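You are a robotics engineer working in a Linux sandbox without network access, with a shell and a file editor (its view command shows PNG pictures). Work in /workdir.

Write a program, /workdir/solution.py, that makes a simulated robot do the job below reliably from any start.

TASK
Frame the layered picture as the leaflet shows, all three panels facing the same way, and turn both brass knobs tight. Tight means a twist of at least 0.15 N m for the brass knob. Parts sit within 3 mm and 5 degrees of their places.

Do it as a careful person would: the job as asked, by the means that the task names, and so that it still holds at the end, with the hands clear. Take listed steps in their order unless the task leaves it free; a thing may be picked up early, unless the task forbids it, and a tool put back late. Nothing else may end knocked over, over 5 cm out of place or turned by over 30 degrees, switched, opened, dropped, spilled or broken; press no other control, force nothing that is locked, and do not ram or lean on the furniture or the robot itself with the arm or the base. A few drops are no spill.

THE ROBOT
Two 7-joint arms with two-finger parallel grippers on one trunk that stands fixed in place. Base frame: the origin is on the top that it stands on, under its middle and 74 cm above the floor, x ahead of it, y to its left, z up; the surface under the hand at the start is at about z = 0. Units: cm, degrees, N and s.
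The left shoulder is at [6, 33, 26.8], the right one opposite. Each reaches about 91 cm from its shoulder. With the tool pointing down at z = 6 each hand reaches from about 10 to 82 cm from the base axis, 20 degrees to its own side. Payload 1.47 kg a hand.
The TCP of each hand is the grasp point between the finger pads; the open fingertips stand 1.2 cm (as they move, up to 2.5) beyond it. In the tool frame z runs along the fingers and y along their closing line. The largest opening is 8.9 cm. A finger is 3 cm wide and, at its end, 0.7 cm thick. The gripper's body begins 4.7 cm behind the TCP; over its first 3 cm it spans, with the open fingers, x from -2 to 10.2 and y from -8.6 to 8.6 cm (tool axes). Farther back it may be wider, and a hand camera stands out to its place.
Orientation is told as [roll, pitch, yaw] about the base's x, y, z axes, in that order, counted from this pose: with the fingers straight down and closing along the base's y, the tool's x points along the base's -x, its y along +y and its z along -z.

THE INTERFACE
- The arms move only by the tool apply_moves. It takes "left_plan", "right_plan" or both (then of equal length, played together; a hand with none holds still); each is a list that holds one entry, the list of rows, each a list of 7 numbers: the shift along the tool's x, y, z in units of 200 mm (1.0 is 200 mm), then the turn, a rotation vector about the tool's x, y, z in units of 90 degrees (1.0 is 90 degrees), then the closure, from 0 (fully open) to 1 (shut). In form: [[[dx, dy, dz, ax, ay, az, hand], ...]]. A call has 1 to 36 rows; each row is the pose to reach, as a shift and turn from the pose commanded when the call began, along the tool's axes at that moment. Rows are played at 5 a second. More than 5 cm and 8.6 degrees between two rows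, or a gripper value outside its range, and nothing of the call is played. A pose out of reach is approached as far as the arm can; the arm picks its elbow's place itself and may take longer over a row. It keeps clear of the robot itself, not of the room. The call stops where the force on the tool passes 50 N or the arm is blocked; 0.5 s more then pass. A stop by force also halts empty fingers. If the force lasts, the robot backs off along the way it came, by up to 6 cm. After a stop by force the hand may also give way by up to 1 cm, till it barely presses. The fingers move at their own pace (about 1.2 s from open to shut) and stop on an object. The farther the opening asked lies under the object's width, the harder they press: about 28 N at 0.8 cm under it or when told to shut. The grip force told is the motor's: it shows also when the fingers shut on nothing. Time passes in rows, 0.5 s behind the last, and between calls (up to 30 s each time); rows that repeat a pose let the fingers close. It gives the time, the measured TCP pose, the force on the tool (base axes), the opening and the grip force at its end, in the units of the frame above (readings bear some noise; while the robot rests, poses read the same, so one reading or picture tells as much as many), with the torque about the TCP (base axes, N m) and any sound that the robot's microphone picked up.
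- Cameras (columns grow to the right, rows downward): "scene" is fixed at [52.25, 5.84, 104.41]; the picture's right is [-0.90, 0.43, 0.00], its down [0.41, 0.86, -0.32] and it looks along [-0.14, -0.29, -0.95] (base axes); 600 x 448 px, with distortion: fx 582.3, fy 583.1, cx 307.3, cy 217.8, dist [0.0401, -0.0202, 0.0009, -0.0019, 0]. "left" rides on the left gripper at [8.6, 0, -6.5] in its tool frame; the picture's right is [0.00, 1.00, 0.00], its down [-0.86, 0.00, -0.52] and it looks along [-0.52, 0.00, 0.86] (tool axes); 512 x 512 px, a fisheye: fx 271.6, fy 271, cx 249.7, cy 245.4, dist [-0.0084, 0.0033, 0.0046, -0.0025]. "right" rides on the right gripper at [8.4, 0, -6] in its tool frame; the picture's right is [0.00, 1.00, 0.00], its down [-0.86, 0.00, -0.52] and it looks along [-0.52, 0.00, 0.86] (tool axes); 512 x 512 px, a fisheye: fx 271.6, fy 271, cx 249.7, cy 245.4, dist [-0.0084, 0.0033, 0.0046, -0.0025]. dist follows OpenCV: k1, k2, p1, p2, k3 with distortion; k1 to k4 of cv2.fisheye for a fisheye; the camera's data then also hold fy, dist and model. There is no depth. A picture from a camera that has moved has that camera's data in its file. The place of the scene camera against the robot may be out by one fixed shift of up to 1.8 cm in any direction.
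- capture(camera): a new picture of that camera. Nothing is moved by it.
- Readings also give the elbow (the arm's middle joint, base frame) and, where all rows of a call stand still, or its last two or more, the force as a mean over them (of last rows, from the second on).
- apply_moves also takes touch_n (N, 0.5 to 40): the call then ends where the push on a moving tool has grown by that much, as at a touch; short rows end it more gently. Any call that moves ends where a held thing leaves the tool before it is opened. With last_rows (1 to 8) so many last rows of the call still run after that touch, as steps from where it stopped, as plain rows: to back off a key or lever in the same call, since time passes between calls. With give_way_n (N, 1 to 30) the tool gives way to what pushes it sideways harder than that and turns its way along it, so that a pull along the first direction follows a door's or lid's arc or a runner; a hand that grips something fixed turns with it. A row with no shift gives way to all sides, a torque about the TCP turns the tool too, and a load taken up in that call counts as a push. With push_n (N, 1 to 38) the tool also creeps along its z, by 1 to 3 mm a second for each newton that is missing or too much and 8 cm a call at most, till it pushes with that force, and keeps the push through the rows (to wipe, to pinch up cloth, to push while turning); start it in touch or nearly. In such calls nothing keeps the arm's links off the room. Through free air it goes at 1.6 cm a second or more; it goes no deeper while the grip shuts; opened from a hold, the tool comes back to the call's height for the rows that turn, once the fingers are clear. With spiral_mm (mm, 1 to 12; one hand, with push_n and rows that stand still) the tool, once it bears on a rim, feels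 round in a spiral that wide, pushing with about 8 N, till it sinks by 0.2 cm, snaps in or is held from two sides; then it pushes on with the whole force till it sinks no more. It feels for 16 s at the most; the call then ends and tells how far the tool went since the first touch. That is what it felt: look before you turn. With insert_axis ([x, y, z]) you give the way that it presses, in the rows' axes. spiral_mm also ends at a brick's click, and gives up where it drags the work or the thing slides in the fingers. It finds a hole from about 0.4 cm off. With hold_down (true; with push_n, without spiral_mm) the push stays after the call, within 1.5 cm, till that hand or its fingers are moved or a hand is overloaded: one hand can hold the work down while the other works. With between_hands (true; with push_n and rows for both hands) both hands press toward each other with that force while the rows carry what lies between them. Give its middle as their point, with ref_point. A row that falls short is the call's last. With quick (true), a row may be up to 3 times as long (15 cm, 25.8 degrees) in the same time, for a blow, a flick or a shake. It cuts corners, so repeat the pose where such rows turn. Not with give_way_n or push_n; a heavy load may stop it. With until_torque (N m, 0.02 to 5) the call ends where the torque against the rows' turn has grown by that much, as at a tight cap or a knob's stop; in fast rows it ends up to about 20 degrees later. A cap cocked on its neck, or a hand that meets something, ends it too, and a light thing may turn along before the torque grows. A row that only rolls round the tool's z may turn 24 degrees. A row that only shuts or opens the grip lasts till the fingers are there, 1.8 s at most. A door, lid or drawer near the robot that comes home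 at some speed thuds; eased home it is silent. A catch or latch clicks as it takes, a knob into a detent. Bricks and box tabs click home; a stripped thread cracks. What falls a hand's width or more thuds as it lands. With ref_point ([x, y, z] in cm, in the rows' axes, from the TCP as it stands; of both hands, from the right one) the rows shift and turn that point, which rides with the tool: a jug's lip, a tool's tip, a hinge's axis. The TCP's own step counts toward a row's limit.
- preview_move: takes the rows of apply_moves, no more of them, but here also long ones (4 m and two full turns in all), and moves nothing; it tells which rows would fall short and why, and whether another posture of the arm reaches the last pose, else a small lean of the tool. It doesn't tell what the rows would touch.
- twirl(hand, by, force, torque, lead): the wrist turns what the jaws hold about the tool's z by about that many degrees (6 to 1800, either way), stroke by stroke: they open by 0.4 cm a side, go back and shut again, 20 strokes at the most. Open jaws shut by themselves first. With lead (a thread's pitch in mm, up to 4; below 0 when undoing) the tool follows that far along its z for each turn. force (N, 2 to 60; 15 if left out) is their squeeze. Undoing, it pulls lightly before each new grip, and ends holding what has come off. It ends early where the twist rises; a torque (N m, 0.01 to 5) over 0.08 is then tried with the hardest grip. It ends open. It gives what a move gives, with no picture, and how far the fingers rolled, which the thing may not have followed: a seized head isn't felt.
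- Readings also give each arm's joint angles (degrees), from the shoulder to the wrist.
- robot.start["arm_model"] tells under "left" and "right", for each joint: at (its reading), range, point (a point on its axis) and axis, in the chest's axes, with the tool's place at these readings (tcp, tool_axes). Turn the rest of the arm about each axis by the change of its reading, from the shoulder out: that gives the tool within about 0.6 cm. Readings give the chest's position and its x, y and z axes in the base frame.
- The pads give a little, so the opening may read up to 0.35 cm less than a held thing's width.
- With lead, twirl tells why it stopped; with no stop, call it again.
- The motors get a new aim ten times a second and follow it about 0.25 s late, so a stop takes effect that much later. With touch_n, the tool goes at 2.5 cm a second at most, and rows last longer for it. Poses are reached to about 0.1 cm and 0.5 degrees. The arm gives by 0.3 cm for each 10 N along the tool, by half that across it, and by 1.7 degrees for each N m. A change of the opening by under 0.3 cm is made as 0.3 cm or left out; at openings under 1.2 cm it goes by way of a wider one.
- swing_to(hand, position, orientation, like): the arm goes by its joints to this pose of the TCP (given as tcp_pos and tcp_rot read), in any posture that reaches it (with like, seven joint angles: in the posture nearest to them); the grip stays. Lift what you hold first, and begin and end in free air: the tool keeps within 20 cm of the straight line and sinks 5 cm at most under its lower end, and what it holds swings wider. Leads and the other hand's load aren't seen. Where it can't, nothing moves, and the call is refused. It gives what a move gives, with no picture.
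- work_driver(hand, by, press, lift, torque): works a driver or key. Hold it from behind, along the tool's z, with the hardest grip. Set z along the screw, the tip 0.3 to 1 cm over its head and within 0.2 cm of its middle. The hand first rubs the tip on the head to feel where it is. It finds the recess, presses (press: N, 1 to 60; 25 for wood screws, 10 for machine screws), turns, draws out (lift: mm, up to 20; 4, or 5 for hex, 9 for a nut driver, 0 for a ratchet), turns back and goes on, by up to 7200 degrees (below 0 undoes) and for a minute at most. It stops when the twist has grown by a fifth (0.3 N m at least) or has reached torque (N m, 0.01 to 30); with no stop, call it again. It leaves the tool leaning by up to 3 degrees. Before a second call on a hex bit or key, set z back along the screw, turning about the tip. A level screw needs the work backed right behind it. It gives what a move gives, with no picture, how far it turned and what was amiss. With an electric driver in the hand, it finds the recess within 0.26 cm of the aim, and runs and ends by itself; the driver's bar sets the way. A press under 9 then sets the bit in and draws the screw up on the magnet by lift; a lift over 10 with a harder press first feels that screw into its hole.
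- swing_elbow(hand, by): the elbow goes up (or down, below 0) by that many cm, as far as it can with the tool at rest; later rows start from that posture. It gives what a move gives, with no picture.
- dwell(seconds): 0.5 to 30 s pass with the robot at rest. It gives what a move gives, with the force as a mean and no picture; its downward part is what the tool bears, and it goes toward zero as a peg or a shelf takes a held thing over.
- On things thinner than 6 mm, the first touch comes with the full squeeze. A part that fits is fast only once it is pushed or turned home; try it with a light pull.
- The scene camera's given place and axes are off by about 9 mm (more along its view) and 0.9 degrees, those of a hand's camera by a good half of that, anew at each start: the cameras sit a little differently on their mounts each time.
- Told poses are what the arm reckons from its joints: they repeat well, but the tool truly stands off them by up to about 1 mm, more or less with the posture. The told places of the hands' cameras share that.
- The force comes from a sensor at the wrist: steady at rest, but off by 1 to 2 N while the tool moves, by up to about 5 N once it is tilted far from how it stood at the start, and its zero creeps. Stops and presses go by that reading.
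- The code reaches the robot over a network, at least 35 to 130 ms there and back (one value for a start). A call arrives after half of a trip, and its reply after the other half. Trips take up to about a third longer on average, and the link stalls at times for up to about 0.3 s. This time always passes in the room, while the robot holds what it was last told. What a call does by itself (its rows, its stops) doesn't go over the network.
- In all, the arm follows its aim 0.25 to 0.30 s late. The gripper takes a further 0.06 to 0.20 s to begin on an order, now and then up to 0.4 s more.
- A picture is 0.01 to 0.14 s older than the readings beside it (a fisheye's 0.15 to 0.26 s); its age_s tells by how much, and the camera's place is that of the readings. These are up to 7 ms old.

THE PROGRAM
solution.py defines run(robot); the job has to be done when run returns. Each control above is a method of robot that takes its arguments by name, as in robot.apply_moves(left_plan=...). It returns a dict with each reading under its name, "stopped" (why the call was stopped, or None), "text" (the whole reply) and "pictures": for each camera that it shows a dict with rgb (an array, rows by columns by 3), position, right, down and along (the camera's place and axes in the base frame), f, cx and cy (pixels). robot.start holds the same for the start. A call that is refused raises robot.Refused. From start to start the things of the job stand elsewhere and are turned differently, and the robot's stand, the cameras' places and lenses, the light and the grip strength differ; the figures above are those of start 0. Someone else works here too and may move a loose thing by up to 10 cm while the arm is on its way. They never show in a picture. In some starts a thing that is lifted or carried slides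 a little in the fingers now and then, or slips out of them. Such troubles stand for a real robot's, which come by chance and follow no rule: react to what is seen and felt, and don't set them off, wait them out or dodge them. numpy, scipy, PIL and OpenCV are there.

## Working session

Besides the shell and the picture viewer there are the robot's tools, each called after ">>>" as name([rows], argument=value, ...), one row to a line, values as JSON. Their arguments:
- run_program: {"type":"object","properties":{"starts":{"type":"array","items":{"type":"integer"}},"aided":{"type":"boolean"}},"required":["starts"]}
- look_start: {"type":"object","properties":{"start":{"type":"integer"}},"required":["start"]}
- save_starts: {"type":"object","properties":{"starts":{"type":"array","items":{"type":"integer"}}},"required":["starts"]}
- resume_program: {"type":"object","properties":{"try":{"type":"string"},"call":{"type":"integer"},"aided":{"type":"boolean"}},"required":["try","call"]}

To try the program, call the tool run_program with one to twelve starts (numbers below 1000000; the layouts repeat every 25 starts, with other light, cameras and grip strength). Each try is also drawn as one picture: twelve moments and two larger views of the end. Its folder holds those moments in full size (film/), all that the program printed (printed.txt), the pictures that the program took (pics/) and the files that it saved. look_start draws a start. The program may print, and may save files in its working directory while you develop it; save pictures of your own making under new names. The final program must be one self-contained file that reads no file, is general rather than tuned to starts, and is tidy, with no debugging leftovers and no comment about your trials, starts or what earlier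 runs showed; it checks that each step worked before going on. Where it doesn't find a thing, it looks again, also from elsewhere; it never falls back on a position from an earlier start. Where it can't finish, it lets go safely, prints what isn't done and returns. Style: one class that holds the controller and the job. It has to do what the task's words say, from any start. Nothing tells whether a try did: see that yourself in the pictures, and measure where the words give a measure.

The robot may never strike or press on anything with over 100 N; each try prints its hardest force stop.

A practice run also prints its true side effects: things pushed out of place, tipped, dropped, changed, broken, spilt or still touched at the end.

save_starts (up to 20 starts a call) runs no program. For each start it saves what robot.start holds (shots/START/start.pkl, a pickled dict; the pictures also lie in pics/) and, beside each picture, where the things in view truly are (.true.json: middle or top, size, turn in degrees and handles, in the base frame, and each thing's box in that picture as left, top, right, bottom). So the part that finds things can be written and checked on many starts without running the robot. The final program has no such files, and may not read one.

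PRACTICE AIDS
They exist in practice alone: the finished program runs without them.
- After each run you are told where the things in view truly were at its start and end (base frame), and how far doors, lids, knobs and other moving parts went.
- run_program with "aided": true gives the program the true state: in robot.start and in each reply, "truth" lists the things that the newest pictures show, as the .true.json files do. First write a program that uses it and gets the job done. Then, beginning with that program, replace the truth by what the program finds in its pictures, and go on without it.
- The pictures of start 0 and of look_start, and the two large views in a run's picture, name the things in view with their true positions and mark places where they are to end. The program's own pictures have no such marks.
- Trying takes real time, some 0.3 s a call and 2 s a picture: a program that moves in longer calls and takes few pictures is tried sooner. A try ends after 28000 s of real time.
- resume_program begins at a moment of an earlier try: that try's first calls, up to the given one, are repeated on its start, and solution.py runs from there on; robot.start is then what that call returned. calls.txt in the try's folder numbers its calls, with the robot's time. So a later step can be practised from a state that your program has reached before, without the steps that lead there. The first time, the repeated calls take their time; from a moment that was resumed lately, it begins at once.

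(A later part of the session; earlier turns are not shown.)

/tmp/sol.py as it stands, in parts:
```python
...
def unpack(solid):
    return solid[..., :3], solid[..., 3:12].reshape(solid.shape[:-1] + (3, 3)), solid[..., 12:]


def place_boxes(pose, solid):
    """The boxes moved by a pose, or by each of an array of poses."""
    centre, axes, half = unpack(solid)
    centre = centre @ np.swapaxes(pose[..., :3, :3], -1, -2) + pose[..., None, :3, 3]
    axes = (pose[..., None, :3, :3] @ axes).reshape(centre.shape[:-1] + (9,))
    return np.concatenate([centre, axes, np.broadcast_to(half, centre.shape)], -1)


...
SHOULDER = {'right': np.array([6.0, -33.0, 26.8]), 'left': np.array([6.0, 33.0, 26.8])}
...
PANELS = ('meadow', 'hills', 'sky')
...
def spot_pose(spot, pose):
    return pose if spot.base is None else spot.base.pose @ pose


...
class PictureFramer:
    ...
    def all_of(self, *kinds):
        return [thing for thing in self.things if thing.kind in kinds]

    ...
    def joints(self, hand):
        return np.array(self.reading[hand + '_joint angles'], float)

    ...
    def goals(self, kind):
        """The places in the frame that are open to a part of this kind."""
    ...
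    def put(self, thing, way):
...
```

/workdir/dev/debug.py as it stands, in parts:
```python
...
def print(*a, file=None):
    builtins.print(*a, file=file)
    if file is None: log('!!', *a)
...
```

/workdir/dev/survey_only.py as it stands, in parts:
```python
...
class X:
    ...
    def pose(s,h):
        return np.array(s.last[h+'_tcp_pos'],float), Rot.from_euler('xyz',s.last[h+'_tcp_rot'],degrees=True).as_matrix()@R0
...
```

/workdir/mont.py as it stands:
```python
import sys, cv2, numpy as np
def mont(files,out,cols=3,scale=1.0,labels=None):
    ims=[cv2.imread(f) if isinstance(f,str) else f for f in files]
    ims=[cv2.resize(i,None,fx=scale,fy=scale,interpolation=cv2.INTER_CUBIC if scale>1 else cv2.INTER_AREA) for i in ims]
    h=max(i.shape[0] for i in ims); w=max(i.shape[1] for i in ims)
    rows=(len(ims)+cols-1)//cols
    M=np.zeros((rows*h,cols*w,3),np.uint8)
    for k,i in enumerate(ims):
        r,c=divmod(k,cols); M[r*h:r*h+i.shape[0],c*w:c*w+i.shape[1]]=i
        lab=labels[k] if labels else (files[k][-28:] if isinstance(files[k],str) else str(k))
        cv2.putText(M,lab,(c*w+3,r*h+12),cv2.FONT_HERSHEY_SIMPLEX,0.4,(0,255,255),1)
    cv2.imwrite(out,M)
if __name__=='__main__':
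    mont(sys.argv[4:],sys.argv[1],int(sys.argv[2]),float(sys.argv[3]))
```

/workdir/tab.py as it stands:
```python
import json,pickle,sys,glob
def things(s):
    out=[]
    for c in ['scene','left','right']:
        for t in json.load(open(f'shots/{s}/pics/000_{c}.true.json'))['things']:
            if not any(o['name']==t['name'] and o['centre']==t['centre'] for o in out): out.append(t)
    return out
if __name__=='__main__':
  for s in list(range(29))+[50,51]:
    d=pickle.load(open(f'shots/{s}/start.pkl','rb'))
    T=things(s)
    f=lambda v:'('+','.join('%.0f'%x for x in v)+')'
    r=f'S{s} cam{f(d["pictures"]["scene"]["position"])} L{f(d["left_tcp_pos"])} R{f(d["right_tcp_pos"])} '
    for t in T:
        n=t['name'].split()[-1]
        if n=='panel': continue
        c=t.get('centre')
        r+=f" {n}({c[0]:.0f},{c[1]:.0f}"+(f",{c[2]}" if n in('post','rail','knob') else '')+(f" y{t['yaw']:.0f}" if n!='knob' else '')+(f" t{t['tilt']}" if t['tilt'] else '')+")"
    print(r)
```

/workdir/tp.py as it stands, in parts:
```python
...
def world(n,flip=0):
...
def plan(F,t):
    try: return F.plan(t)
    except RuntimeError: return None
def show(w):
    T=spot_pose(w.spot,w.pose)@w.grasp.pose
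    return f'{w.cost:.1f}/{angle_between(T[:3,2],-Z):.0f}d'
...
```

```bash
cd /workdir && cat dev/debug.py dev/ed.py lg.sh; cat t6.py; cat tp.py
```

```text
# ======================= DEV ONLY =======================
import pickle, time, traceback, os
np.set_printoptions(precision=2, suppress=True, linewidth=200)
RESUME = None
LOG = []
def log(*a):
    with open('log.txt', 'a') as f: print(*a, file=f)
import builtins
def print(*a, file=None):
    builtins.print(*a, file=file)
    if file is None: log('!!', *a)
class Spy:
    def __init__(s, robot): s.r = robot; s.start = robot.start; s.Refused = robot.Refused; s.n = RESUME[1] if RESUME else 0; s.truth = {}; s.pics = 0
    def __getattr__(s, name):
        def call(**k):
            s.n += 1
            try: r = getattr(s.r, name)(**k)
            except s.r.Refused as e:
                s.n -= 1; log(f'   #{s.n} {name} REFUSED {str(e)[:300]}', np.round(k.get('like', [])), np.round(k.get('position', []))); raise
            if 'truth' in r: s.truth = r['truth']
            h = k.get('hand') or next((x[:-5] for x in k if x.endswith('_plan')), None)
            if name == 'capture': s.pics += 1
            if h and name != 'preview_move':
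                o = {a: b for a, b in k.items() if not a.endswith('_plan') and a not in ('hand', 'position', 'orientation', 'like')}
                dev = np.abs(np.array(r[h + '_joint angles']) - k['like']).max() if 'like' in k else 0
                log(f"   #{s.n} t{r['time_s']:.0f} {name[:5]} {h[0]} {o or ''} p{np.array(r[h + '_tcp_pos'])} F{np.round(r[h + '_wrist_force'], 1)} w{r[h + '_grip_width']}",
                    f"UNLIKE {np.round(k['like'])} {np.round(r[h + '_joint angles'])}" if dev > 12 else '', 'STOP ' + r['stopped'].replace('the force on the tool changed by as much as was asked','touch').split('; the commanded')[0][:200] if r['stopped'] else '',
                    *[f'{a}={b}' for a, b in r.items() if a not in s.start and a not in ('stopped', 'text', 'truth') and 'mean force' not in a and 'joints allow' not in a and not a.startswith('stopped')])
                if name == 'twirl' or 'spiral_mm' in k: log('      ', [l for l in r['text'].split('\n') if not l.startswith(('left_', 'right_', 'chest', 'time'))], r[h + '_wrist_torque'])
            return r
        return call
class Dev(PictureFramer):
    def err(s, t):
        c = [u for u in s.robot.truth if t.kind in u['name'].split()[-1:] + u['name'].split()[:1]]
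        if not c: return ''
        u = min(c, key=lambda u: np.linalg.norm(middle_of(t) - u['centre']))
        return f"err{middle_of(t) - u['centre']} tilt {angle_between(t.pose[:3, 2], Z):.1f}/{u['tilt']}"
    def note(s, r):
        ok = super().note(r)
        for t in s.things:
            if t.hand and s.robot.truth and 'pictures' not in r or t.hand and s.robot.truth and not r['pictures']: log('         held', s.err(t))
        return ok
    def state(s): return {k: v for k, v in s.__dict__.items() if k != 'robot'}
    def snap(s, hand):
        v = super().snap(hand); os.makedirs('st', exist_ok=True)
        pickle.dump((s.state(), v), open(f'st/v{s.robot.n}.pkl', 'wb')); return v
    def refresh(s, t, view):
        b = t.pose; ok = super().refresh(t, view); a = t.pose
        f = s.fit(t, [view], (2,), (1e-4,) * 6)
        log(f'  #{s.robot.n} refresh {t.kind} {ok} m{f.match:.2f} seen{f.seen:.0f}', step_between(b, a), s.err(t)); return ok
    def best_fit(s, *a, **k):
        s.last_fit = super().best_fit(*a, **k); return s.last_fit
    def examine(s, t):
        ok = super().examine(t); f = s.last_fit
        log(f' #{s.robot.n} examine {t.kind} {ok} m{f.match:.2f} lead{f.lead:.1f}', middle_of(t), s.err(t)); return ok
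    def pick(s, t, w):
        log(f' #{s.robot.n} pick {t.kind} {w.hand} cost{w.cost:.1f} lean{angle_between((spot_pose(w.spot, w.pose) @ w.grasp.pose)[:3, 2], -Z):.0f}', w.joints.round(), 'grasp', w.grasp.pose[:3, 3], w.grasp.pose[:3, 2]); return super().pick(t, w)
    def put(s, t, w):
        pickle.dump((s.state(), t, w), open(f'st/p{s.robot.n}.pkl', 'wb'))
        log(f' #{s.robot.n} put {t.kind} final={w.spot.final} cost{w.cost:.1f} lean{angle_between((spot_pose(w.spot, w.pose) @ w.grasp.pose)[:3, 2], -Z):.0f}', w.joints.round()); return super().put(t, w)
    def find_again(s, t, views):
        ok = super().find_again(t, views); log(f' #{s.robot.n} find_again {t.kind} {len(views)} {ok}', middle_of(t), s.err(t)); return ok
    def calibrate(s, h):
        if h not in s.calibrated: super().calibrate(h); log(' calibrated', h, s.mount[h][:3, 3], s.err(s.all_of('plinth')[0]))
    def level_out(s, t): log(f' #{s.robot.n} level_out'); return super().level_out(t)
    def install(s, kind):
        os.makedirs('st', exist_ok=True); pickle.dump(s.state(), open(f'st/s{s.robot.n}.pkl', 'wb'))
        log(f"#{s.robot.n} INSTALL {kind} t{s.reading['time_s']:.0f}"); return super().install(kind)
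def run(robot):
    F = Dev(Spy(robot)); t0 = time.time(); os.makedirs('st', exist_ok=True)
    try:
        if RESUME:
            d = f'/workdir/runs/{RESUME[0]}/st/'
            if os.path.exists(d + f's{RESUME[1]}.pkl'): F.__dict__.update(pickle.load(open(d + f's{RESUME[1]}.pkl', 'rb')))
            if RESUME[0].startswith('009') and F.things:
                for p in F.all_of(*PANELS): p.base, = F.all_of('rack')
                for p in F.things: p.misses = 0
            for p in F.things: vars(p).setdefault('failed', []); vars(p).setdefault('tight', False)
            if F.things and 'experiment' in globals(): return experiment(F)
            if not F.things:
                st, t, w = pickle.load(open(d + f'p{RESUME[1]}.pkl', 'rb')); F.__dict__.update(st)
                if 'experiment' in globals(): return experiment(F, t, w)
                F.put(t, w)
        F.run()
    except Exception: log(traceback.format_exc()); print(traceback.format_exc().splitlines()[-1])
    print('done', sum(t.done for t in F.things), 'calls', F.robot.n, 'pics', F.robot.pics, 'real', round(time.time() - t0), 'cpu', round(time.process_time()))
def sub(f,*pairs):
    s=open(f).read()
    for a,b in zip(pairs[::2],pairs[1::2]):
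        assert s.count(a)==1,(s.count(a),a)
        s=s.replace(a,b)
    open(f,'w').write(s)
def block(f,a,b,new):
    s=open(f).read();i=s.index(a);j=s.index(b,i+1) if b else len(s);open(f,'w').write(s[:i]+new+s[j:])
B,M,V,J,K,D='src/1_base.py','src/2_motion.py','src/3_vision.py','src/4_job.py','src/5_skills.py','dev/debug.py'
#!/bin/bash
# lg.sh run [all|mid]: short log
for d in /workdir/runs/$1*; do echo "== $(basename $d)"; if [ "$2" = all ]; then cat $d/log.txt; elif [ "$2" = mid ]; then grep -vE "swing . +p|apply . +p|^ +held|^ +\[" $d/log.txt; else grep -vE " swing | apply |REFUSED|^ +held|^ +\[| twirl " $d/log.txt; fi | grep -v '^  File\|^     *[~^]' | sed -E 's/ +/ /g; s/\[ /[/g; s/ \]/]/g; s/stopped in row/row/; s/ \((right|left) hand\)//; s/-?0\.( |\])/0\1/g; s/([ [-])0\./\1./g; s/ True//; s/refresh/ref/' | cut -c1-230; done
exec(open('dev/off.py').read())
import re,collections
out,rd=pickle.load(open('runs/021_start0/o.pkl','rb'));F=PictureFramer(Dummy);F.reading=rd
C=collections.Counter();R=collections.defaultdict(list)
def seg(a,b,c,d):
    t=np.linspace(0,1,60)[:,None];D=np.linalg.norm((a+t*(b-a))[:,None]-(c+t*(d-c)),axis=2);i,j=np.unravel_index(D.argmin(),D.shape);return D.min(),i/59,j/59
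for name,w,path,text in out:
    m=re.search(r'\(row (\d+): ([^;]*); short by ([\d.]+) cm and ([\d.]+)',text)
    if not m: C[name,'none']+=1;continue
    k,why,d=int(m[1]),m[2],float(m[3]);C[name,why,k>2]+=1
    if k<=2 or 'meet' not in why: continue
    T=shift(*(unit(path[1][:3,3]-path[-1][:3,3])*d))@path[k-1];R[name,why].append((w,T))
if __name__=='__main__':
  print(C)
  for (name,why),L in R.items():
    print(name,why)
    for w,T in L[:30]:
        S=place_boxes(T,gripper_boxes(w));o=dict(own=column_boxes('right'),other=column_boxes('left'),trunk=TRUNK)[name];c=clearance(S[:,None],o,15)
        b=np.array(dict(own=(6,-33,0),other=(6,33,0),trunk=(0,0,0))[name])
        print(f' w{w} c{c.min():.1f}@{c.argmin()} z{T[2,3]:.0f} ax%.1f,%.1f'%seg(T[:3,3],T[:3,3]-24.7*T[:3,2],b,b+26.8*Z)[:2],end=' |')
    print()
exec(open('dev/off.py').read())
from tab import things
def world(n,flip=0):
    fam='A' if n in (0,1,6,7,13,18,20,21,23) else 'B'
    F=pickle.load(open(f'/tmp/F{n}.pkl' if os.path.exists(f'/tmp/F{n}.pkl') else '/tmp/F1.pkl' if fam=='A' else '/tmp/F4.pkl','rb'));F.calibrated={'right'};F.parked={'left'}
    for t in F.things: t.failed=[]
    if os.path.exists(f'/tmp/F{n}.pkl'): return F
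    old=F.things;F.things=[]
    for u in things(n):
        k=u['name'].split()[-1];k=u['name'].split()[0] if k=='panel' else k
        R=turn('z',u['yaw'])
        if k=='post' and u['tilt']>45: R=R@turn('y',90 if flip else -90)
        if k=='knob': R=R@turn('y',u['tilt'])
        t=new_thing(k,R);t.pose=shift(*(np.array(u['centre'])-middle_of(t)))@R;F.things.append(t)
    F.things+=[t for t in old if not F.all_of(t.kind)]
    for p in F.all_of(*PANELS): p.base,=F.all_of('rack')
    return F
def plan(F,t):
    try: return F.plan(t)
    except RuntimeError: return None
def show(w):
    T=spot_pose(w.spot,w.pose)@w.grasp.pose
    return f'{w.cost:.1f}/{angle_between(T[:3,2],-Z):.0f}d'
for n in map(int,sys.argv[1:]):
    F=world(n);s=f'{n}:';t0=time.time()
    for t in sorted(F.all_of('post'),key=lambda t:t.pose[2,2])+[F.all_of(k)[0] for k in PANELS+('rail',)]+F.all_of('knob'):
        s+=f' {t.kind[:2]}'
        for _ in range(3):
            p=plan(F,t)
            if p is None: s+=' NONE';g=F.goals(t.kind)[0];t.pose=spot_pose(g,g.poses[0]);break
            s+=f"[{p.pick.hand[0]} {show(p.pick)} {show(p.put)}"+(f' drop{p.put.pose[2,3]-p.put.spot.poses[0][2,3]:.1f}' if p.put.pose[2,3]>p.put.spot.poses[0][2,3]+.01 else '')+']'
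            t.pose=spot_pose(p.put.spot,p.put.spot.poses[0])
            if p.put.spot.final: break
        t.done=True
    print(s,f'{time.time()-t0:.0f}s',flush=True)
```

```bash
cd /workdir && cat dev/e4.py; cat dev/off.py; ./lg.sh 020_start206 mid | head -60; python3 t6.py | cut -c1-900
```

```text
def run(robot):
    import pickle
    F=PictureFramer(robot);h='right'
    for g in ('left','right'): F.move(g,shift(z=42-F.tool(g)[2,3])@F.tool(g))
    for g,az in (('left',30),('right',20)):
        F.swing(g,F.postures(g,[F.ready_pose(g,28 if g=='left' else 36,az,40)[None]],F.hand_solid(g),TRUNK,0)[1][0])
    rng=np.random.default_rng(0);out=[]
    for w in (6,1.3):
      F.grip(h,w)
      for k in range(150):
        name,c,az=[('own',(6,-33),rng.uniform(0,70)),('other',(6,33),rng.uniform(-70,-20)),('trunk',(0,0),rng.uniform(-30,50))][k%3]
        z=rng.uniform(3,22);d=turn('z',az)[:3,0]
        R=turn('z',az+rng.uniform(-50,50))@turn('y',rng.uniform(20,75)) if name=='own' else turn('z',rng.uniform(0,360))@turn('y',rng.uniform(0,40))
        R=pose_along((0,0,0),-R[:3,2],F.tool(h)[:3,0])@turn('z',rng.uniform(-150,100))
        path=[shift(*(np.r_[c,z]+d*r))@R for r in np.r_[28,np.linspace(24 if name=='other' else 19,2,35)]]
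        rows=[(step_between(F.commanded(h),p)/ROW_UNITS).tolist()+[F.closure[h]] for p in path]
        r=robot.preview_move(right_plan=[rows]);out.append((name,w,path,r['text']))
        if k<3 and w==6: print(name,r['text'][:600])
    pickle.dump((out,F.reading),open('o.pkl','wb'))
import sys,glob,pickle,time,os
sys.path.insert(0,'/workdir')
import numpy as np,cv2
from mont import mont
np.set_printoptions(precision=2,suppress=True,linewidth=170)
open('/tmp/sol.py','w').write(''.join(open(f).read() for f in sorted(glob.glob('/workdir/src/[1-9]*.py'))))
exec(compile(open('/tmp/sol.py').read(),'/tmp/sol.py','exec'))
class Dummy:
    start={}
def overlay(F,view,things=None,scale=2,size=None,gamma=.7):
    cam=F.camera(view);things=things or F.things
    c=np.array([256,200.]) if size is None else project(view.lens,cam,middle_of(things[0])[None])[0].clip(60,450)
    size=size or (int(512*scale),int(400*scale))
    M=np.array([[scale,0,size[0]/2-scale*c[0]],[0,scale,size[1]/2-scale*c[1]]],float)
    im=cv2.warpAffine((255*(view.lens['rgb'][:,:,::-1]/255.)**gamma).astype(np.uint8),M,size,flags=cv2.INTER_CUBIC)
    for t in things:
        e=F.find_edges(t,view,cam,2,grown(np.vstack([boxes()]+[solid_of(u) for u in F.things if u is not t]),-.08))
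        if e is None: continue
        for p,o,s in zip(project(view.lens,cam,e.points)@M[:,:2].T+M[:,2],e.offset,e.strength):
            cv2.circle(im,tuple(np.round(p).astype(int)),1,(0,255,0) if abs(o)<1 and s>.4 else (0,0,255),-1)
    return im
def survey(d):
    F=PictureFramer(Dummy);V=[]
    for r in pickle.load(open(d+'/log.pkl','rb')):
        (h,c),=r['pictures'].items();F.reading=r['reading']
        V.append(F.make_view(h,c))
    return F,V
def load(run,n):
    st,v=pickle.load(open(glob.glob(f'/workdir/runs/{run}*/st/v{n}.pkl')[0],'rb'));F=PictureFramer(Dummy);F.__dict__.update(st);return F,v
def views(run): return sorted(int(os.path.basename(f)[1:-4]) for f in glob.glob(f'/workdir/runs/{run}*/st/v*.pkl'))
== 020_start206
#29 INSTALL post t35
 calibrated right [8.46 .01 -7.39] err[.09 -.04 0] tilt .0/0
 #48 examine post m0.72 lead16.8 [7.81 -14.9 1.07] err[.01 .1 .07] tilt 90.3/90
 #48 pick post right cost3.7 lean45 [142. 17. 29. 162. 135. -53. 6.] grasp [-1.81 0 8.01] [.71 0 -.71]
!! Trying again: no free way was found for the right arm.
 #55 examine post m0.79 lead16.7 [7.76 -14.89 .97] err[-.04 .11 -.03] tilt 90.1/90
 #55 pick post right cost4.0 lean45 [136. 18. 35. 162. 134. -54. 6.] grasp [-1.81 0 8.01] [.71 0 -.71]
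!! Trying again: no free way was found for the right arm.
 #62 examine post m0.72 lead25.6 [7.75 -15.01 1.] err[-.05 -.01 0] tilt 89.9/90
 #62 pick post right cost3.8 lean45 [140 17. 31. 162. 135. -53. 5.] grasp [-1.81 0 8.01] [.71 0 -.71]
 #64 swing_to REFUSED it found no way there; nothing moved [134. 3. 34. 161. 144. -59. -12.] [3. -18. 13.]
 #66 swing_to REFUSED it found no way there; nothing moved [134. 3. 34. 161. 144. -59. -12.] [3. -18. 13.]
 #67 swing_to REFUSED it found no way there; nothing moved [134. 3. 34. 161. 144. -59. -12.] [3. -18. 13.]
 #68 swing_to REFUSED it found no way there; nothing moved [134. 3. 34. 161. 144. -59. -12.] [3. -18. 13.]
 #69 swing_to REFUSED it found no way there; nothing moved [140 17. 31. 162. 135. -53. 5.] [3. -18. 8.]
 #70 swing_to REFUSED it found no way there; nothing moved [140 17. 31. 162. 135. -53. 5.] [3. -18. 8.]
 #71 swing_to REFUSED it found no way there; nothing moved [140 17. 31. 162. 135. -53. 5.] [3. -18. 8.]
 #72 swing_to REFUSED it found no way there; nothing moved [140 17. 31. 162. 135. -53. 5.] [3. -18. 8.]
 #73 swing_to REFUSED it found no way there; nothing moved [140 17. 31. 162. 135. -53. 5.] [3. -18. 8.]
 #74 swing_to REFUSED it found no way there; nothing moved [140 17. 31. 162. 135. -53. 5.] [3. -18. 8.]
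 #75 swing_to REFUSED it found no way there; nothing moved [140 17. 31. 162. 135. -53. 5.] [3. -18. 8.]
 #76 swing_to REFUSED it found no way there; nothing moved [140 17. 31. 162. 135. -53. 5.] [3. -18. 8.]
 #77 swing_to REFUSED it found no way there; nothing moved [140 17. 31. 162. 135. -53. 5.] [3. -18. 8.]
 #78 swing_to REFUSED it found no way there; nothing moved [140 17. 31. 162. 135. -53. 5.] [3. -18. 8.]
 #80 swing_to REFUSED it found no way there; nothing moved [140 17. 31. 162. 135. -53. 5.] [3. -18. 8.]
 #81 swing_to REFUSED it found no way there; nothing moved [140 17. 31. 162. 135. -53. 5.] [3. -18. 8.]
!! Trying again: no free way was found for the right arm.
!! Trying again: no free way was found for the right arm.
!! Trying again: no free way was found for the right arm.
!! Trying again: no free way was found for the right arm.
!! Trying again: no free way was found for the right arm.
!! Trying again: no free way was found for the right arm.
!! Trying again: no free way was found for the right arm.
!! Trying again: no free way was found for the right arm.
!! Trying again: no free way was found for the right arm.
!! Trying again: no free way was found for the right arm.
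!! Trying again: no free way was found for the right arm.
!! Trying again: no free way was found for the right arm.
!! Stopping: the post could not be brought to its place. Not in place yet: post, post, meadow, hills, sky, rail, knob, knob.
!! done 0 calls 81 pics 19 real 255 cpu 56
Counter({('own', "the arm would meet the robot's body", True): 100, ('trunk', "the arm would meet the robot's body", True): 88, ('other', 'the arm would meet the other arm', True): 75, ('other', "the arm would meet the robot's body", True): 11, ('other', 'the arm would meet the other arm', False): 10, ('trunk', 'the arm would meet the other arm', False): 9, ('trunk', 'none'): 3, ('other', 'the arm is stretched', True): 3, ('other', 'the arm is stretched', False): 1})
own the arm would meet the robot's body
 w6 c1.8@1 z3 ax11.1,0.0 | w6 c2.6@0 z15 ax10.2,0.0 | w6 c-0.7@1 z20 ax10.7,0.0 | w6 c3.1@7 z7 ax12.4,0.0 | w6 c-0.5@0 z21 ax10.0,0.0 | w6 c3.4@1 z4 ax12.1,0.0 | w6 c1.5@0 z8 ax10.4,0.0 | w6 c1.4@0 z3 ax11.7,0.0 | w6 c0.3@0 z22 ax10.9,0.0 | w6 c2.1@0 z13 ax9.9,0.0 | w6 c2.5@0 z17 ax11.5,0.0 | w6 c3.3@2 z5 ax12.6,0.0 | w6 c1.4@6 z11 ax12.1,0.0 | w6 c0.3@0 z19 ax8.4,0.0 | w6 c-1.6@0 z21 ax9.5,0.0 | w6 c3.2@1 z7 ax12.2,0.0 | w6 c2.0@0 z14 ax11.0,0.0 | w6 c1.3@1 z19 ax10.2,0.0 | w6 c2.5@6 z7 ax12.6,0.0 | w6 c2.9@6 z5 ax12.7,0.0 | w6 c2.9@0 z6 ax11.9,0.0 | w6 c2.2@1 z13 ax10.7,0.0 | w6 c0.9@7 z15 ax10.1,0.0 | w6 c2.7@0 z14 ax9.4,0.0 | w6 c0.7@1 z21 ax9.0,0.0 | w6 c0.0@0 z17 ax9.8,0.0 | w6 c-0.4@1 z20 ax10.0,0.0 | w6 c2.5@7 z10 ax11.7,0.0 | w6 c2.4@0 z12 ax10.4,0.0 | w6 c3.7@1 z5 ax12.4,0.0 |
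other the arm would meet the other arm
 w6 c2.5@12 z19 ax17.2,0.0 | w6 c1.6@12 z20 ax16.4,0.0 | w6 c2.5@10 z21 ax16.7,0.4 | w6 c7.4@10 z22 ax19.6,0.0 | w6 c5.6@9 z13 ax18.3,0.0 | w6 c4.4@12 z19 ax18.8,0.0 | w6 c3.4@9 z5 ax15.5,0.0 | w6 c3.1@12 z21 ax16.2,0.0 | w6 c3.6@10 z14 ax16.9,0.6 | w6 c2.2@12 z20 ax19.5,0.0 | w6 c2.4@10 z21 ax13.7,0.0 | w6 c1.8@7 z18 ax15.9,0.4 | w6 c1.9@8 z12 ax11.8,0.0 | w6 c4.1@8 z14 ax14.6,0.0 | w6 c4.1@9 z9 ax17.7,0.9 | w6 c3.9@10 z8 ax17.5,0.8 | w6 c4.6@9 z7 ax16.9,0.0 | w6 c5.0@8 z19 ax16.3,0.0 | w6 c2.7@4 z14 ax13.1,0.0 | w6 c1.3@7 z11 ax13.1,0.0 | w6 c6.6@7 z19 ax20.6,0.0 | w6 c4.8@9 z13 ax19.0,0.6 | w6 c4.0@7 z15 ax18.9,0.0 | w6 c3.2@10 z19 ax16.4,0.5 | w6 c3.8@10 z20 ax17.6,0.3 | w6 c6.9@12 z17 ax22.9,0.0 | w6 c6.5@12 z17 ax23.2,0.5 | w6 c6.5@10 z11 ax18.5,0.7 | w6 c6.3@10 z22 ax18.9,0.0 | w6 c5.5@10 z10 ax17.8,0.8 |
other the arm would meet the robot's body
 w6 c2.1@7 z10 ax13.4,0.0 | w6 c0.9@10 z8 ax10.4,0.0 | w6 c0.7@12 z4 ax14.0,0.0 | w6 c0.7@12 z6 ax10.9,0.0 | w6 c0.8@12 z5 ax12.0,0.0 | w6 c1.1@1 z3 ax13.1,0.0 | w1.3 c2.9@12 z5 ax17.2,0.6 | w1.3 c2.3@10 z4 ax10.5,0.0 | w1.3 c0.4@9 z7 ax9.7,0.0 | w1.3 c2.3@12 z5 ax16.2,0.0 | w1.3 c0.9@12 z8 ax14.7,0.0 |
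trunk the arm would meet the robot's body
 w6 c-2.3@12 z4 ax9.3,1.0 | w6 c-1.6@9 z17 ax3.2,0.5 | w6 c-3.9@3 z7 ax7.9,0.0 | w6 c-1.2@5 z21 ax3.7,0.3 | w6 c-1.2@8 z6 ax6.1,0.9 | w6 c-0.8@8 z4 ax8.7,0.3 | w6 c-1.5@8 z3 ax9.1,0.1 | w6 c-2.4@1 z10 ax7.3,0.0 | w6 c-1.9@1 z10 ax6.0,0.0 | w6 c-0.8@9 z13 ax4.1,0.0 | w6 c-1.5@8 z15 ax4.5,0.5 | w6 c-0.1@8 z6 ax7.0,0.8 | w6 c-1.6@7 z18 ax4.2,0.0 | w6 c-1.5@0 z8 ax5.4,0.0 | w6 c-0.1@1 z6 ax8.6,0.0 | w6 c-2.3@3 z8 ax5.4,0.6 | w6 c-2.4@5 z5 ax9.8,0.0 | w6 c-1.1@5 z14 ax5.5,0.0 | w6 c-2.1@11 z13 ax4.6,0.5 | w6 c-2.6@5 z6 ax9.3,0.0 | w6 c-0.7@1 z17 ax4.7,0.0 | w6 c-1.4@9 z16 ax4.4,0.4 | w6 c-3.0@5 z9 ax3.8,0.7 | w6 c-1.0@10 z13 ax3.4,0.0 | w6 c-0.0@10 z19 ax5.9,0.4 | w6 c-1.0@6 z12 ax7.2,0.6 | w6 c-1.2@10 z17 ax3.5,0.0 | w6 c-1.3@10 z17 ax3.6,0.4 | w6 c-1.6@9 z17 ax4.0,0.4 | w6 c-3.1@3 z9 ax5.2,0.5 |
```

```bash
cd /workdir && grep -n "INSTALL knob" runs/020_start220/log.txt; awk '/INSTALL knob/{f=1} f' runs/020_start220/log.txt | head -40 | cut -c1-420; ls /tmp/F*.pkl; python3 tab.py | head -60
```

```text
318:#280 INSTALL knob t458
#280 INSTALL knob t458
   #280 swing_to REFUSED it found no way there; nothing moved [ 81.  17.   9. 120.  -4.  43. 152.] [ 7. 17.  9.]
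   #281 t460 swing r  p[27.56  7.2  16.34] F[-0.4  0.2  0.6] w6.03  
   #281 swing_to REFUSED it found no way there; nothing moved [ 81.  17.   9. 120.  -4.  43. 152.] [ 7. 17.  9.]
   #282 t462 swing r  p[17.62 13.58 12.84] F[-0.6  0.1  0.3] w6.03  
   #282 swing_to REFUSED it found no way there; nothing moved [ 81.  17.   9. 120.  -4.  43. 152.] [ 7. 17.  9.]
   #282 swing_to REFUSED it found no way there; nothing moved [ 73.  14.  11. 121.  -6.  47. 147.] [12. 16. 11.]
   #283 t464 apply r  p[17.71 13.54 22.86] F[-0.4  0.1  0.4] w6.03  
   #283 swing_to REFUSED it found no way there; nothing moved [ 81.  17.   9. 120.  -4.  43. 152.] [ 7. 17.  9.]
   #283 swing_to REFUSED it found no way there; nothing moved [ 72.  10.  12. 116.  -5.  54. 146.] [12. 16. 16.]
   #284 t467 swing r  p[38.22 -2.54  7.88] F[-0.5 -0.3  0.5] w6.03  
   #284 swing_to REFUSED it found no way there; nothing moved [ 81.  17.   9. 120.  -4.  43. 152.] [ 7. 17.  9.]
   #285 t469 swing r  p[24.73 10.27  7.85] F[-0.4  0.2  0.5] w6.03  
   #285 swing_to REFUSED it found no way there; nothing moved [ 81.  17.   9. 120.  -4.  43. 152.] [ 7. 17.  9.]
   #286 t470 swing r  p[16.13 14.56  8.36] F[-0.7  0.   0.5] w6.03  
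   #286 swing_to REFUSED it found no way there; nothing moved [ 81.  17.   9. 120.  -4.  43. 152.] [ 7. 17.  9.]
   #287 t472 swing r  p[20.03 15.13 17.09] F[-0.5  0.4  0.5] w6.03  
   #287 swing_to REFUSED it found no way there; nothing moved [ 81.  17.   9. 120.  -4.  43. 152.] [ 7. 17.  9.]
   #287 swing_to REFUSED it found no way there; nothing moved [ 72.   9.  10. 126.  -5.  38. 157.] [13. 17. 13.]
   #288 t474 apply r  p[20.   15.22 22.13] F[-0.5  0.3  0.4] w6.03  
   #289 t476 swing r  p[38.91 -2.2   7.14] F[-0.5 -0.1  0.4] w6.03  
   #289 swing_to REFUSED it found no way there; nothing moved [ 81.  17.   9. 120.  -4.  43. 152.] [ 7. 17.  9.]
   #290 t477 swing r  p[24.88 10.69  7.78] F[-0.8 -0.1  0.8] w6.03  
   #290 swing_to REFUSED it found no way there; nothing moved [ 81.  17.   9. 120.  -4.  43. 152.] [ 7. 17.  9.]
   #291 t479 swing r  p[16.21 14.86  8.29] F[-0.5  0.   0.7] w6.03  
   #291 swing_to REFUSED it found no way there; nothing moved [ 81.  17.   9. 120.  -4.  43. 152.] [ 7. 17.  9.]
!! Trying again: no free way was found for the right arm.
   #291 swing_to REFUSED it found no way there; nothing moved [ 81.  17.   9. 120.  -4.  43. 152.] [ 7. 17.  9.]
   #292 t481 apply r  p[16.22 14.83 18.31] F[-0.2  0.1  0.4] w6.03  
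   #292 swing_to REFUSED it found no way there; nothing moved [ 81.  17.   9. 120.  -4.  43. 152.] [ 7. 17.  9.]
   #292 swing_to REFUSED it found no way there; nothing moved [ 79.  12.   6. 118.  -4.  51. 152.] [12. 17. 14.]
   #293 t484 swing r  p[20.17 14.84 21.59] F[-0.5  0.5  0.6] w6.03  
   #293 swing_to REFUSED it found no way there; nothing moved [ 81.  17.   9. 120.  -4.  43. 152.] [ 7. 17.  9.]
   #293 swing_to REFUSED it found no way there; nothing moved [ 71.   6.  12. 124.  -5.  41. 157.] [14. 17. 16.]
   #294 t485 swing r  p[22.05 14.23 23.39] F[-0.5  0.6  0.3] w6.03  
   #294 swing_to REFUSED it found no way there; nothing moved [ 81.  17.   9. 120.  -4.  43. 152.] [ 7. 17.  9.]
   #295 t487 swing r  p[14.59 17.03 16.63] F[-0.3  0.3  0.5] w6.03  
   #295 swing_to REFUSED it found no way there; nothing moved [ 81.  17.   9. 120.  -4.  43. 152.] [ 7. 17.  9.]
   #295 swing_to REFUSED it found no way there; nothing moved [ 69.  10.  17. 124.  -5.  40. 156.] [11. 18. 13.]
   #295 swing_to REFUSED it found no way there; nothing moved [ 62.   7.  21. 126.  -5.  38. 158.] [13. 17. 15.]
/tmp/F1.pkl
/tmp/F13.pkl
/tmp/F14.pkl
/tmp/F16.pkl
/tmp/F18.pkl
/tmp/F2.pkl
/tmp/F20.pkl
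/tmp/F23.pkl
/tmp/F24.pkl
/tmp/F4.pkl
/tmp/F6.pkl
/tmp/F9.pkl
S0 cam(52,6,104) L(51,-1,32) R(39,-54,31)  plinth(35,-15 y-124) post(16,4,9.4 y129) post(12,-14,8.3 y135) rail(27,7,1.6 y125) knob(14,12,2.0) knob(9,8,2.0) leaflet(37,-56 y135) rack(59,-37 y115) board(24,5 y129)
S1 cam(40,9,111) L(46,-1,30) R(42,-51,34)  plinth(41,-22 y-94) post(-2,10,1.2 y140 t88) post(20,-13,1.5 y45 t90) rail(34,-2,1.6 y-128) knob(13,9,2.0) knob(21,4,2.0) leaflet(33,-61 y149) board(22,2 y132) rack(62,-39 y146)
S2 cam(32,-68,110) L(46,-7,27) R(19,-71,30)  plinth(35,-39 y8) post(46,-58,1.5 y-28 t91) post(53,-54,9.1 y16) rail(64,-77,1.6 y158) knob(55,-64,2.0) knob(69,-72,2.0) leaflet(45,-4 y-39) rack(17,-21 y-41)
S3 cam(34,-111,66) L(39,-7,36) R(45,-49,33)  plinth(26,-36 y66) post(59,-64,1.7 y121 t87) post(57,-44,8.3 y-67) rail(42,-59,1.6 y-59) knob(49,-53,2.0) knob(44,-46,2.0) leaflet(36,-5 y-43) board(48,-55 y-59) rack(13,-17 y-35)
S4 cam(59,-174,111) L(49,-5,25) R(43,-50,29)  plinth(39,-35 y165) post(68,-69,1.8 y116 t90) post(51,-52,1.8 y-45 t87) rail(46,-71,1.5 y128 t11) knob(46,-59,2.0) knob(56,-60,2.0) leaflet(44,-7 y-44) board(56,-65 y-45) rack(17,-22 y-43)
S5 cam(52,-134,101) L(46,-2,26) R(41,-49,30)  plinth(34,-40 y-147) post(61,-73,1.8 y153 t90) post(64,-53,8.3 y-55) rail(44,-69,1.6 y-29 t8) knob(72,-67,2.0) knob(56,-63,2.0) leaflet(47,-8 y-38) board(58,-66 y-47) rack(18,-22 y-53)
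S6 cam(90,-36,85) L(46,-4,23) R(36,-40,34)  plinth(39,-16 y50) post(16,5,9.1 y16) post(8,-15,1.0 y-107 t90) rail(29,6,1.6 y-38) knob(10,8,2.0) knob(34,-7,1.2 t90) leaflet(35,-53 y133) board(22,3 y137) rack(59,-40 y136)
S7 cam(95,-35,88) L(39,-5,34) R(34,-51,36)  plinth(40,-25 y10) post(17,16,1.8 y82 t90) post(9,-9,8.3 y165) rail(33,5,1.6 y122) knob(24,-2,2.0) knob(26,5,2.0) leaflet(36,-58 y135) board(23,5 y122)
S8 cam(27,-63,106) L(39,-6,31) R(19,-71,27)  plinth(38,-39 y-6) post(65,-72,1.8 y126 t90) post(61,-51,8.3 y59) rail(55,-79,1.6 y153) knob(56,-68,2.0) knob(49,-55,2.0) leaflet(46,-8 y-35) rack(18,-22 y-53)
S9 cam(31,-63,104) L(39,-5,28) R(37,-52,31)  plinth(34,-41 y56) post(53,-72,3.2 y69 t79) post(68,-56,8.3 y179) rail(50,-75,1.6 y-21) knob(65,-70,2.0) knob(48,-58,2.0) leaflet(50,-6 y-34) rack(16,-20 y-60) board(57,-65 y-45)
S10 cam(66,-122,43) L(50,-3,25) R(37,-52,35)  plinth(34,-42 y28) post(65,-74,9.1 y4) post(61,-51,1.5 y-144 t90) rail(49,-70,1.6 y-60) knob(61,-76,2.0) knob(55,-61,2.0) leaflet(41,-8 y-48) board(55,-66 y-60) rack(21,-25 y-50)
S11 cam(34,-106,69) L(39,-6,32) R(38,-47,32)  plinth(29,-32 y82) post(43,-49,1.8 y-66 t90) post(58,-39,1.0 y105 t90) rail(45,-65,1.6 y-42) knob(60,-66,2.0) knob(64,-60,2.0) leaflet(37,-4 y-45) board(50,-59 y-42) rack(11,-16 y-54)
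S12 cam(65,-117,70) L(39,-5,33) R(37,-45,34)  plinth(39,-42 y129) post(73,-65,1.8 y-135 t87) post(63,-52,8.3 y61) rail(51,-75,1.5 y114 t7) knob(68,-69,2.0) knob(57,-67,2.0) leaflet(46,-9 y-48) board(57,-65 y-45) rack(16,-22 y-46)
S13 cam(105,-56,61) L(39,-3,28) R(38,-51,29)  plinth(38,-25 y-36) post(19,6,1.8 y-178 t90) post(10,-16,1.0 y48 t90) rail(34,2,1.6 y-44) knob(23,16,2.0) knob(29,-6,1.6 t26) leaflet(32,-58 y138) board(20,4 y136) rack(60,-41 y143)
S14 cam(40,-122,54) L(46,-2,28) R(36,-52,26)  plinth(42,-40 y147) post(66,-64,3.6 y140 t90) post(67,-51,8.3 y-116) rail(49,-72,1.6 y126) knob(58,-68,2.0) knob(52,-61,2.0) leaflet(41,-6 y-48) board(59,-67 y-38) rack(18,-22 y-52)
S15 cam(23,-117,61) L(39,-7,30) R(37,-53,34)  plinth(35,-42 y119) post(45,-61,1.8 y-64 t90) post(58,-47,8.3 y50) rail(55,-75,1.6 y-137) knob(53,-50,1.6 t25) knob(49,-57,2.0) leaflet(41,-8 y-59) rack(16,-22 y-54) board(57,-65 y-45)
S16 cam(72,-177,110) L(46,-1,35) R(38,-53,36)  plinth(36,-43 y75) post(72,-68,9.1 y8) post(65,-53,8.3 y136) rail(45,-68,1.6 y159) knob(73,-75,1.2 t90) knob(55,-63,2.0) leaflet(46,-8 y-41) board(56,-66 y-50)
S17 cam(31,-71,105) L(39,-7,33) R(19,-71,27)  plinth(38,-42 y136) post(69,-70,1.8 y109 t90) post(64,-51,8.3 y16) rail(53,-77,1.6 y-9 t5) knob(46,-63,2.0) knob(50,-57,2.0) leaflet(48,-7 y-26) rack(18,-23 y-37)
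S18 cam(143,-10,84) L(39,-4,29) R(40,-46,27)  plinth(43,-22 y8) post(30,-4,1.8 y123 t90) post(13,-14,8.3 y-80) rail(30,8,1.6 y129) knob(5,8,1.2 t101) knob(24,2,2.0) leaflet(30,-56 y143) board(24,3 y129) rack(62,-41 y112)
S19 cam(70,-133,97) L(46,-7,26) R(37,-52,33)  plinth(41,-48 y31) post(69,-67,1.8 y157 t90) post(68,-44,1.0 y32 t90) rail(51,-70,1.6 y-42) knob(61,-67,2.0) knob(67,-75,1.2 t90) leaflet(49,-8 y-45) board(56,-65 y-42) rack(16,-21 y-52)
S20 cam(95,-33,89) L(46,-2,35) R(42,-49,29)  plinth(39,-27 y110) post(16,-2,3.6 y-40 t90) post(9,-7,8.3 y-53) rail(30,7,1.6 y133) knob(5,5,1.2 t90) knob(27,-4,2.0) leaflet(30,-58 y124) rack(63,-41 y138) board(24,2 y133)
S21 cam(111,-29,78) L(46,-2,30) R(40,-44,34)  plinth(38,-24 y144) post(16,19,1.5 y-38 t91) post(15,-17,8.3 y-73) rail(27,9,1.6 y142) knob(7,15,1.2 t90) knob(25,0,2.0) leaflet(40,-57 y133) board(22,3 y142) rack(62,-42 y120)
S22 cam(70,-162,133) L(46,-7,26) R(39,-48,36)  plinth(35,-41 y-21) post(66,-71,1.8 y159 t90) post(62,-48,8.3 y-179) rail(57,-77,1.6 y-38) knob(74,-66,2.0) knob(52,-58,2.0) leaflet(40,-8 y-40) rack(17,-21 y-54) board(58,-66 y-43)
S23 cam(76,-21,101) L(46,1,33) R(40,-47,29)  plinth(43,-21 y-11) post(15,1,9.4 y138) post(28,-17,3.2 y-11 t80) rail(22,11,1.6 y174) knob(32,-0,2.0) leaflet(37,-57 y138) rack(62,-42 y109) board(23,3 y138)
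S24 cam(38,-154,79) L(49,-0,34) R(19,-71,32)  plinth(36,-43 y97) post(68,-70,1.8 y157 t90) post(66,-54,8.3 y161) rail(48,-68,1.6 y-64) knob(76,-68,1.2 t161) knob(58,-62,2.0) leaflet(43,-9 y-57)
S25 cam(54,4,106) L(46,-3,23) R(38,-47,30)  plinth(35,-15 y-124) post(16,4,9.4 y129) post(12,-14,8.3 y135) rail(27,7,1.6 y125) knob(14,12,2.0) knob(9,8,2.0) leaflet(37,-56 y135) board(24,5 y129) rack(59,-37 y115)
S26 cam(59,27,140) L(39,-7,35) R(45,-47,27)  plinth(41,-22 y-94) post(-2,10,1.2 y140 t88) post(20,-13,1.5 y45 t90) rail(34,-2,1.6 y-128) knob(13,9,2.0) knob(21,4,2.0) leaflet(33,-61 y149) rack(62,-39 y146) board(22,2 y132)
S27 cam(38,-82,107) L(39,-4,34) R(19,-71,29)  plinth(35,-39 y8) post(46,-58,1.5 y-28 t91) post(53,-54,9.1 y16) rail(64,-77,1.6 y158) knob(55,-64,2.0) knob(69,-72,2.0) leaflet(45,-4 y-39) rack(17,-21 y-41)
S28 cam(64,-107,62) L(39,-7,33) R(34,-53,36)  plinth(26,-36 y66) post(59,-64,1.7 y121 t87) post(57,-44,8.3 y-67) rail(42,-59,1.6 y-59) knob(49,-53,2.0) knob(44,-46,2.0) leaflet(36,-5 y-43) board(48,-55 y-59) rack(13,-17 y-35)
S50 cam(66,-3,105) L(46,-8,27) R(37,-38,30)  plinth(35,-15 y-124) post(16,4,9.4 y129) post(12,-14,8.3 y135) rail(27,7,1.6 y125) knob(14,12,2.0) knob(9,8,2.0) leaflet(37,-56 y135) rack(59,-37 y115) board(24,5 y129)
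S51 cam(41,1,112) L(46,-6,23) R(42,-46,28)  plinth(41,-22 y-94) post(-2,10,1.2 y140 t88) post(20,-13,1.5 y45 t90) rail(34,-2,1.6 y-128) knob(13,9,2.0) knob(21,4,2.0) leaflet(33,-61 y149) board(22,2 y132) rack(62,-39 y146)
```

```bash
cd /workdir && cat > t8.py <<'E'
exec(open('tp.py').read().split('for n in map')[0])
def radii(T,g,hand='right'):
    S=place_boxes(T,g);c,a,h=unpack(S)
    u=np.array(list(itertools.product(np.linspace(-1,1,7),repeat=3)))
    P=(c[:,None]+(u*h[:,None])@np.swapaxes(a,1,2)).reshape(-1,3);r=np.linalg.norm(P[:,:2]-SHOULDER[hand][:2],axis=1)
    return [round(r[(P[:,2]>a)&(P[:,2]<=b)].min(initial=99),1) for a,b in ((0,8),(8,12),(12,16),(16,20),(20,33))]
if __name__=='__main__':
 for n in map(int,sys.argv[1:]):
    F=world(n);print(n,'rack',F.all_of('rack')[0].pose[:2,3],[(p.kind,round(np.linalg.norm(p.pose[:2,3]-SHOULDER['right'][:2]),1)) for p in F.all_of(*PANELS)])
    for t in F.all_of('post'):
        g=F.goals(t.kind)[0];t.pose=spot_pose(g,g.poses[0]);t.done=True
    for t in [F.all_of(k)[0] for k in PANELS]:
        for _ in range(3):
            p=plan(F,t)
            if p is None: print('  ',t.kind,'NONE');g=F.goals(t.kind)[0];t.pose=spot_pose(g,g.poses[0]);break
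            w=p.pick;print('  ',t.kind,w.hand,show(w),show(p.put),p.put.spot.final,radii(spot_pose(w.spot,w.pose)@w.grasp.pose,w.grasp.solid),w.joints.round())
            t.pose=spot_pose(p.put.spot,p.put.spot.poses[0])
            if p.put.spot.final: break
        t.done=True;t.base=F.plinth
E
python3 t8.py 2 4 9 14 16 24 10 12 11 3 2>&1 | sed 's/np.float64(\([^)]*\))/\1/g'
```

```text
2 rack [ 17.06 -21.44] [('sky', 21.2), ('hills', 10.8), ('meadow', 16.0)]
   meadow right 5.6/12d 1.8/10d True [13.6, 9.9, 9.6, 9.4, 9.1] [   6.  -23.    3.  160. -162.  -46. -143.]
   hills right 5.9/12d 1.8/10d True [9.7, 8.2, 6.5, 7.0, 7.7] [118. -30. -30. 159. 160. -61. 145.]
   sky right 1.0/10d 0.4/10d True [99.0, 19.2, 17.4, 15.4, 15.9] [ 37. -53.  -3. 164.   8.  72.  74.]
4 rack [ 17.   -21.44] [('sky', 21.2), ('hills', 10.7), ('meadow', 15.9)]
   meadow right 5.7/12d 2.4/10d True [13.4, 9.6, 9.5, 9.2, 8.9] [   2.  -24.    6.  160. -160.  -47. -144.]
   hills right 5.7/12d 1.1/10d True [10.0, 8.4, 6.8, 7.3, 7.8] [117. -29. -29. 158. 161. -61. 146.]
   sky right 1.1/10d 0.4/10d True [99.0, 19.2, 17.3, 15.4, 15.9] [ 60. -54.  -0. 164. -10.  72. -74.]
9 rack [ 16.23 -19.99] [('sky', 21.6), ('hills', 11.9), ('meadow', 16.7)]
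   meadow right 5.4/12d 2.1/10d True [14.7, 11.4, 10.9, 11.0, 11.1] [ 83. -17.  -2. 155. 165. -48. 153.]
   hills right 2.6/20d 1.6/20d True [12.7, 11.3, 10.1, 10.3, 10.8] [ 81. -57.   9. 168.  -4.  85. -34.]
   sky right 0.9/10d 0.3/10d True [99.0, 19.4, 18.0, 16.3, 16.4] [ 60. -49.  -2. 161. -10.  73. -58.]
14 rack [ 17.49 -22.28] [('sky', 20.9), ('hills', 10.6), ('meadow', 15.8)]
   meadow right 5.8/12d 1.9/10d True [13.2, 9.5, 9.3, 9.1, 8.8] [ 83. -24.  -5. 160. 162. -48. 144.]
   hills right 3.9/21d 2.2/20d True [11.8, 10.4, 8.8, 8.8, 9.5] [ 76. -56.   5. 168.  -6.  87. -50.]
   sky right 1.0/10d 0.4/10d True [99.0, 18.9, 17.1, 15.2, 15.6] [ 60. -54.  -5. 163. -14.  74. -66.]
16 rack [ 17.04 -23.3 ] [('sky', 19.8), ('hills', 9.6), ('meadow', 14.7)]
   meadow right 5.8/12d 1.8/10d True [12.6, 9.0, 8.7, 8.6, 8.6] [  -6.  -23.    7.  160. -161.  -48. -153.]
   hills right 5.8/6d 2.4/0d True [10.8, 9.7, 7.9, 7.6, 7.7] [ 67. -35. -33. 158. 158. -60. -87.]
   sky right 1.1/10d 0.4/10d True [99.0, 17.9, 16.1, 14.3, 14.6] [ 28. -56.   2. 164.  11.  75.  66.]
24 rack [ 15.74 -20.55] [('sky', 20.9), ('hills', 10.9), ('meadow', 15.9)]
   meadow right 5.4/12d 1.9/10d True [13.7, 10.2, 9.8, 9.8, 9.8] [ 93. -21.  -8. 158. 162. -48. 153.]
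   hills right 3.4/21d 1.5/20d True [11.2, 10.6, 9.2, 9.4, 10.5] [ 85. -54.  -2. 167.  -9.  86. -42.]
   sky right 1.0/10d 0.4/10d True [99.0, 18.8, 17.2, 15.4, 15.7] [ 56. -52.   4. 163.  -7.  73. -66.]
10 rack [ 20.6 -24.7] [('meadow', 16.8), ('hills', 11.7), ('sky', 21.9)]
   meadow right 5.2/12d 1.9/10d True [14.5, 10.8, 10.5, 10.4, 10.3] [  -2.  -20.    1.  157. -164.  -47. -143.]
   hills right 4.7/0d 1.9/0d True [11.2, 9.9, 7.9, 7.3, 7.3] [ 61. -42. -32. 161. 155. -58. -81.]
   sky right 0.9/10d 0.3/10d True [99.0, 19.9, 18.2, 16.4, 16.7] [ 19. -50.   1. 162.  11.  72.  66.]
12 rack [ 15.7 -22.4] [('meadow', 14.4), ('hills', 9.2), ('sky', 19.6)]
   meadow right 7.1/12d 2.0/10d True [11.7, 7.8, 7.7, 7.5, 7.1] [  -1.  -29.    6.  164. -161.  -49. -144.]
   hills right 6.3/13d 1.2/10d True [8.9, 7.9, 6.3, 6.5, 7.2] [117. -28. -30. 158. 163. -62. 147.]
   sky right 1.2/10d 0.4/10d True [99.0, 17.6, 15.8, 13.9, 14.3] [ 67. -58.  -6. 165. -15.  77. -66.]
11 rack [ 10.9 -15.5] [('meadow', 18.2), ('hills', 14.4), ('sky', 22.5)]
   meadow left 3.8/6d 2.0/0d True [13.1, 9.3, 8.7, 8.2, 7.7] [ 73.  19.  12. 110. -11.  55.  38.]
   hills right 2.1/10d 1.9/10d True [15.4, 15.4, 14.2, 13.1, 13.4] [ 99. -53.   2. 168.  -3.  74. -25.]
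   sky right 0.7/10d 1.0/10d True [99.0, 20.5, 19.5, 17.8, 17.7] [ 72. -43.   3. 158.  -6.  72. -50.]
3 rack [ 13.1 -16.7] [('meadow', 17.8), ('hills', 12.8), ('sky', 22.9)]
   meadow left 4.0/12d 1.9/10d True [14.7, 10.4, 10.3, 10.4, 9.9] [84. 26. -7. 98.  6. 68. 41.]
   hills right 3.4/10d 3.2/10d True [11.9, 10.4, 8.6, 8.5, 8.7] [121. -25. -16. 156. 165. -57. 151.]
   sky right 1.1/30d 0.8/30d True [99.0, 20.7, 16.9, 16.9, 17.4] [ 26. -43.   6. 161.  32.  79.  54.]
```

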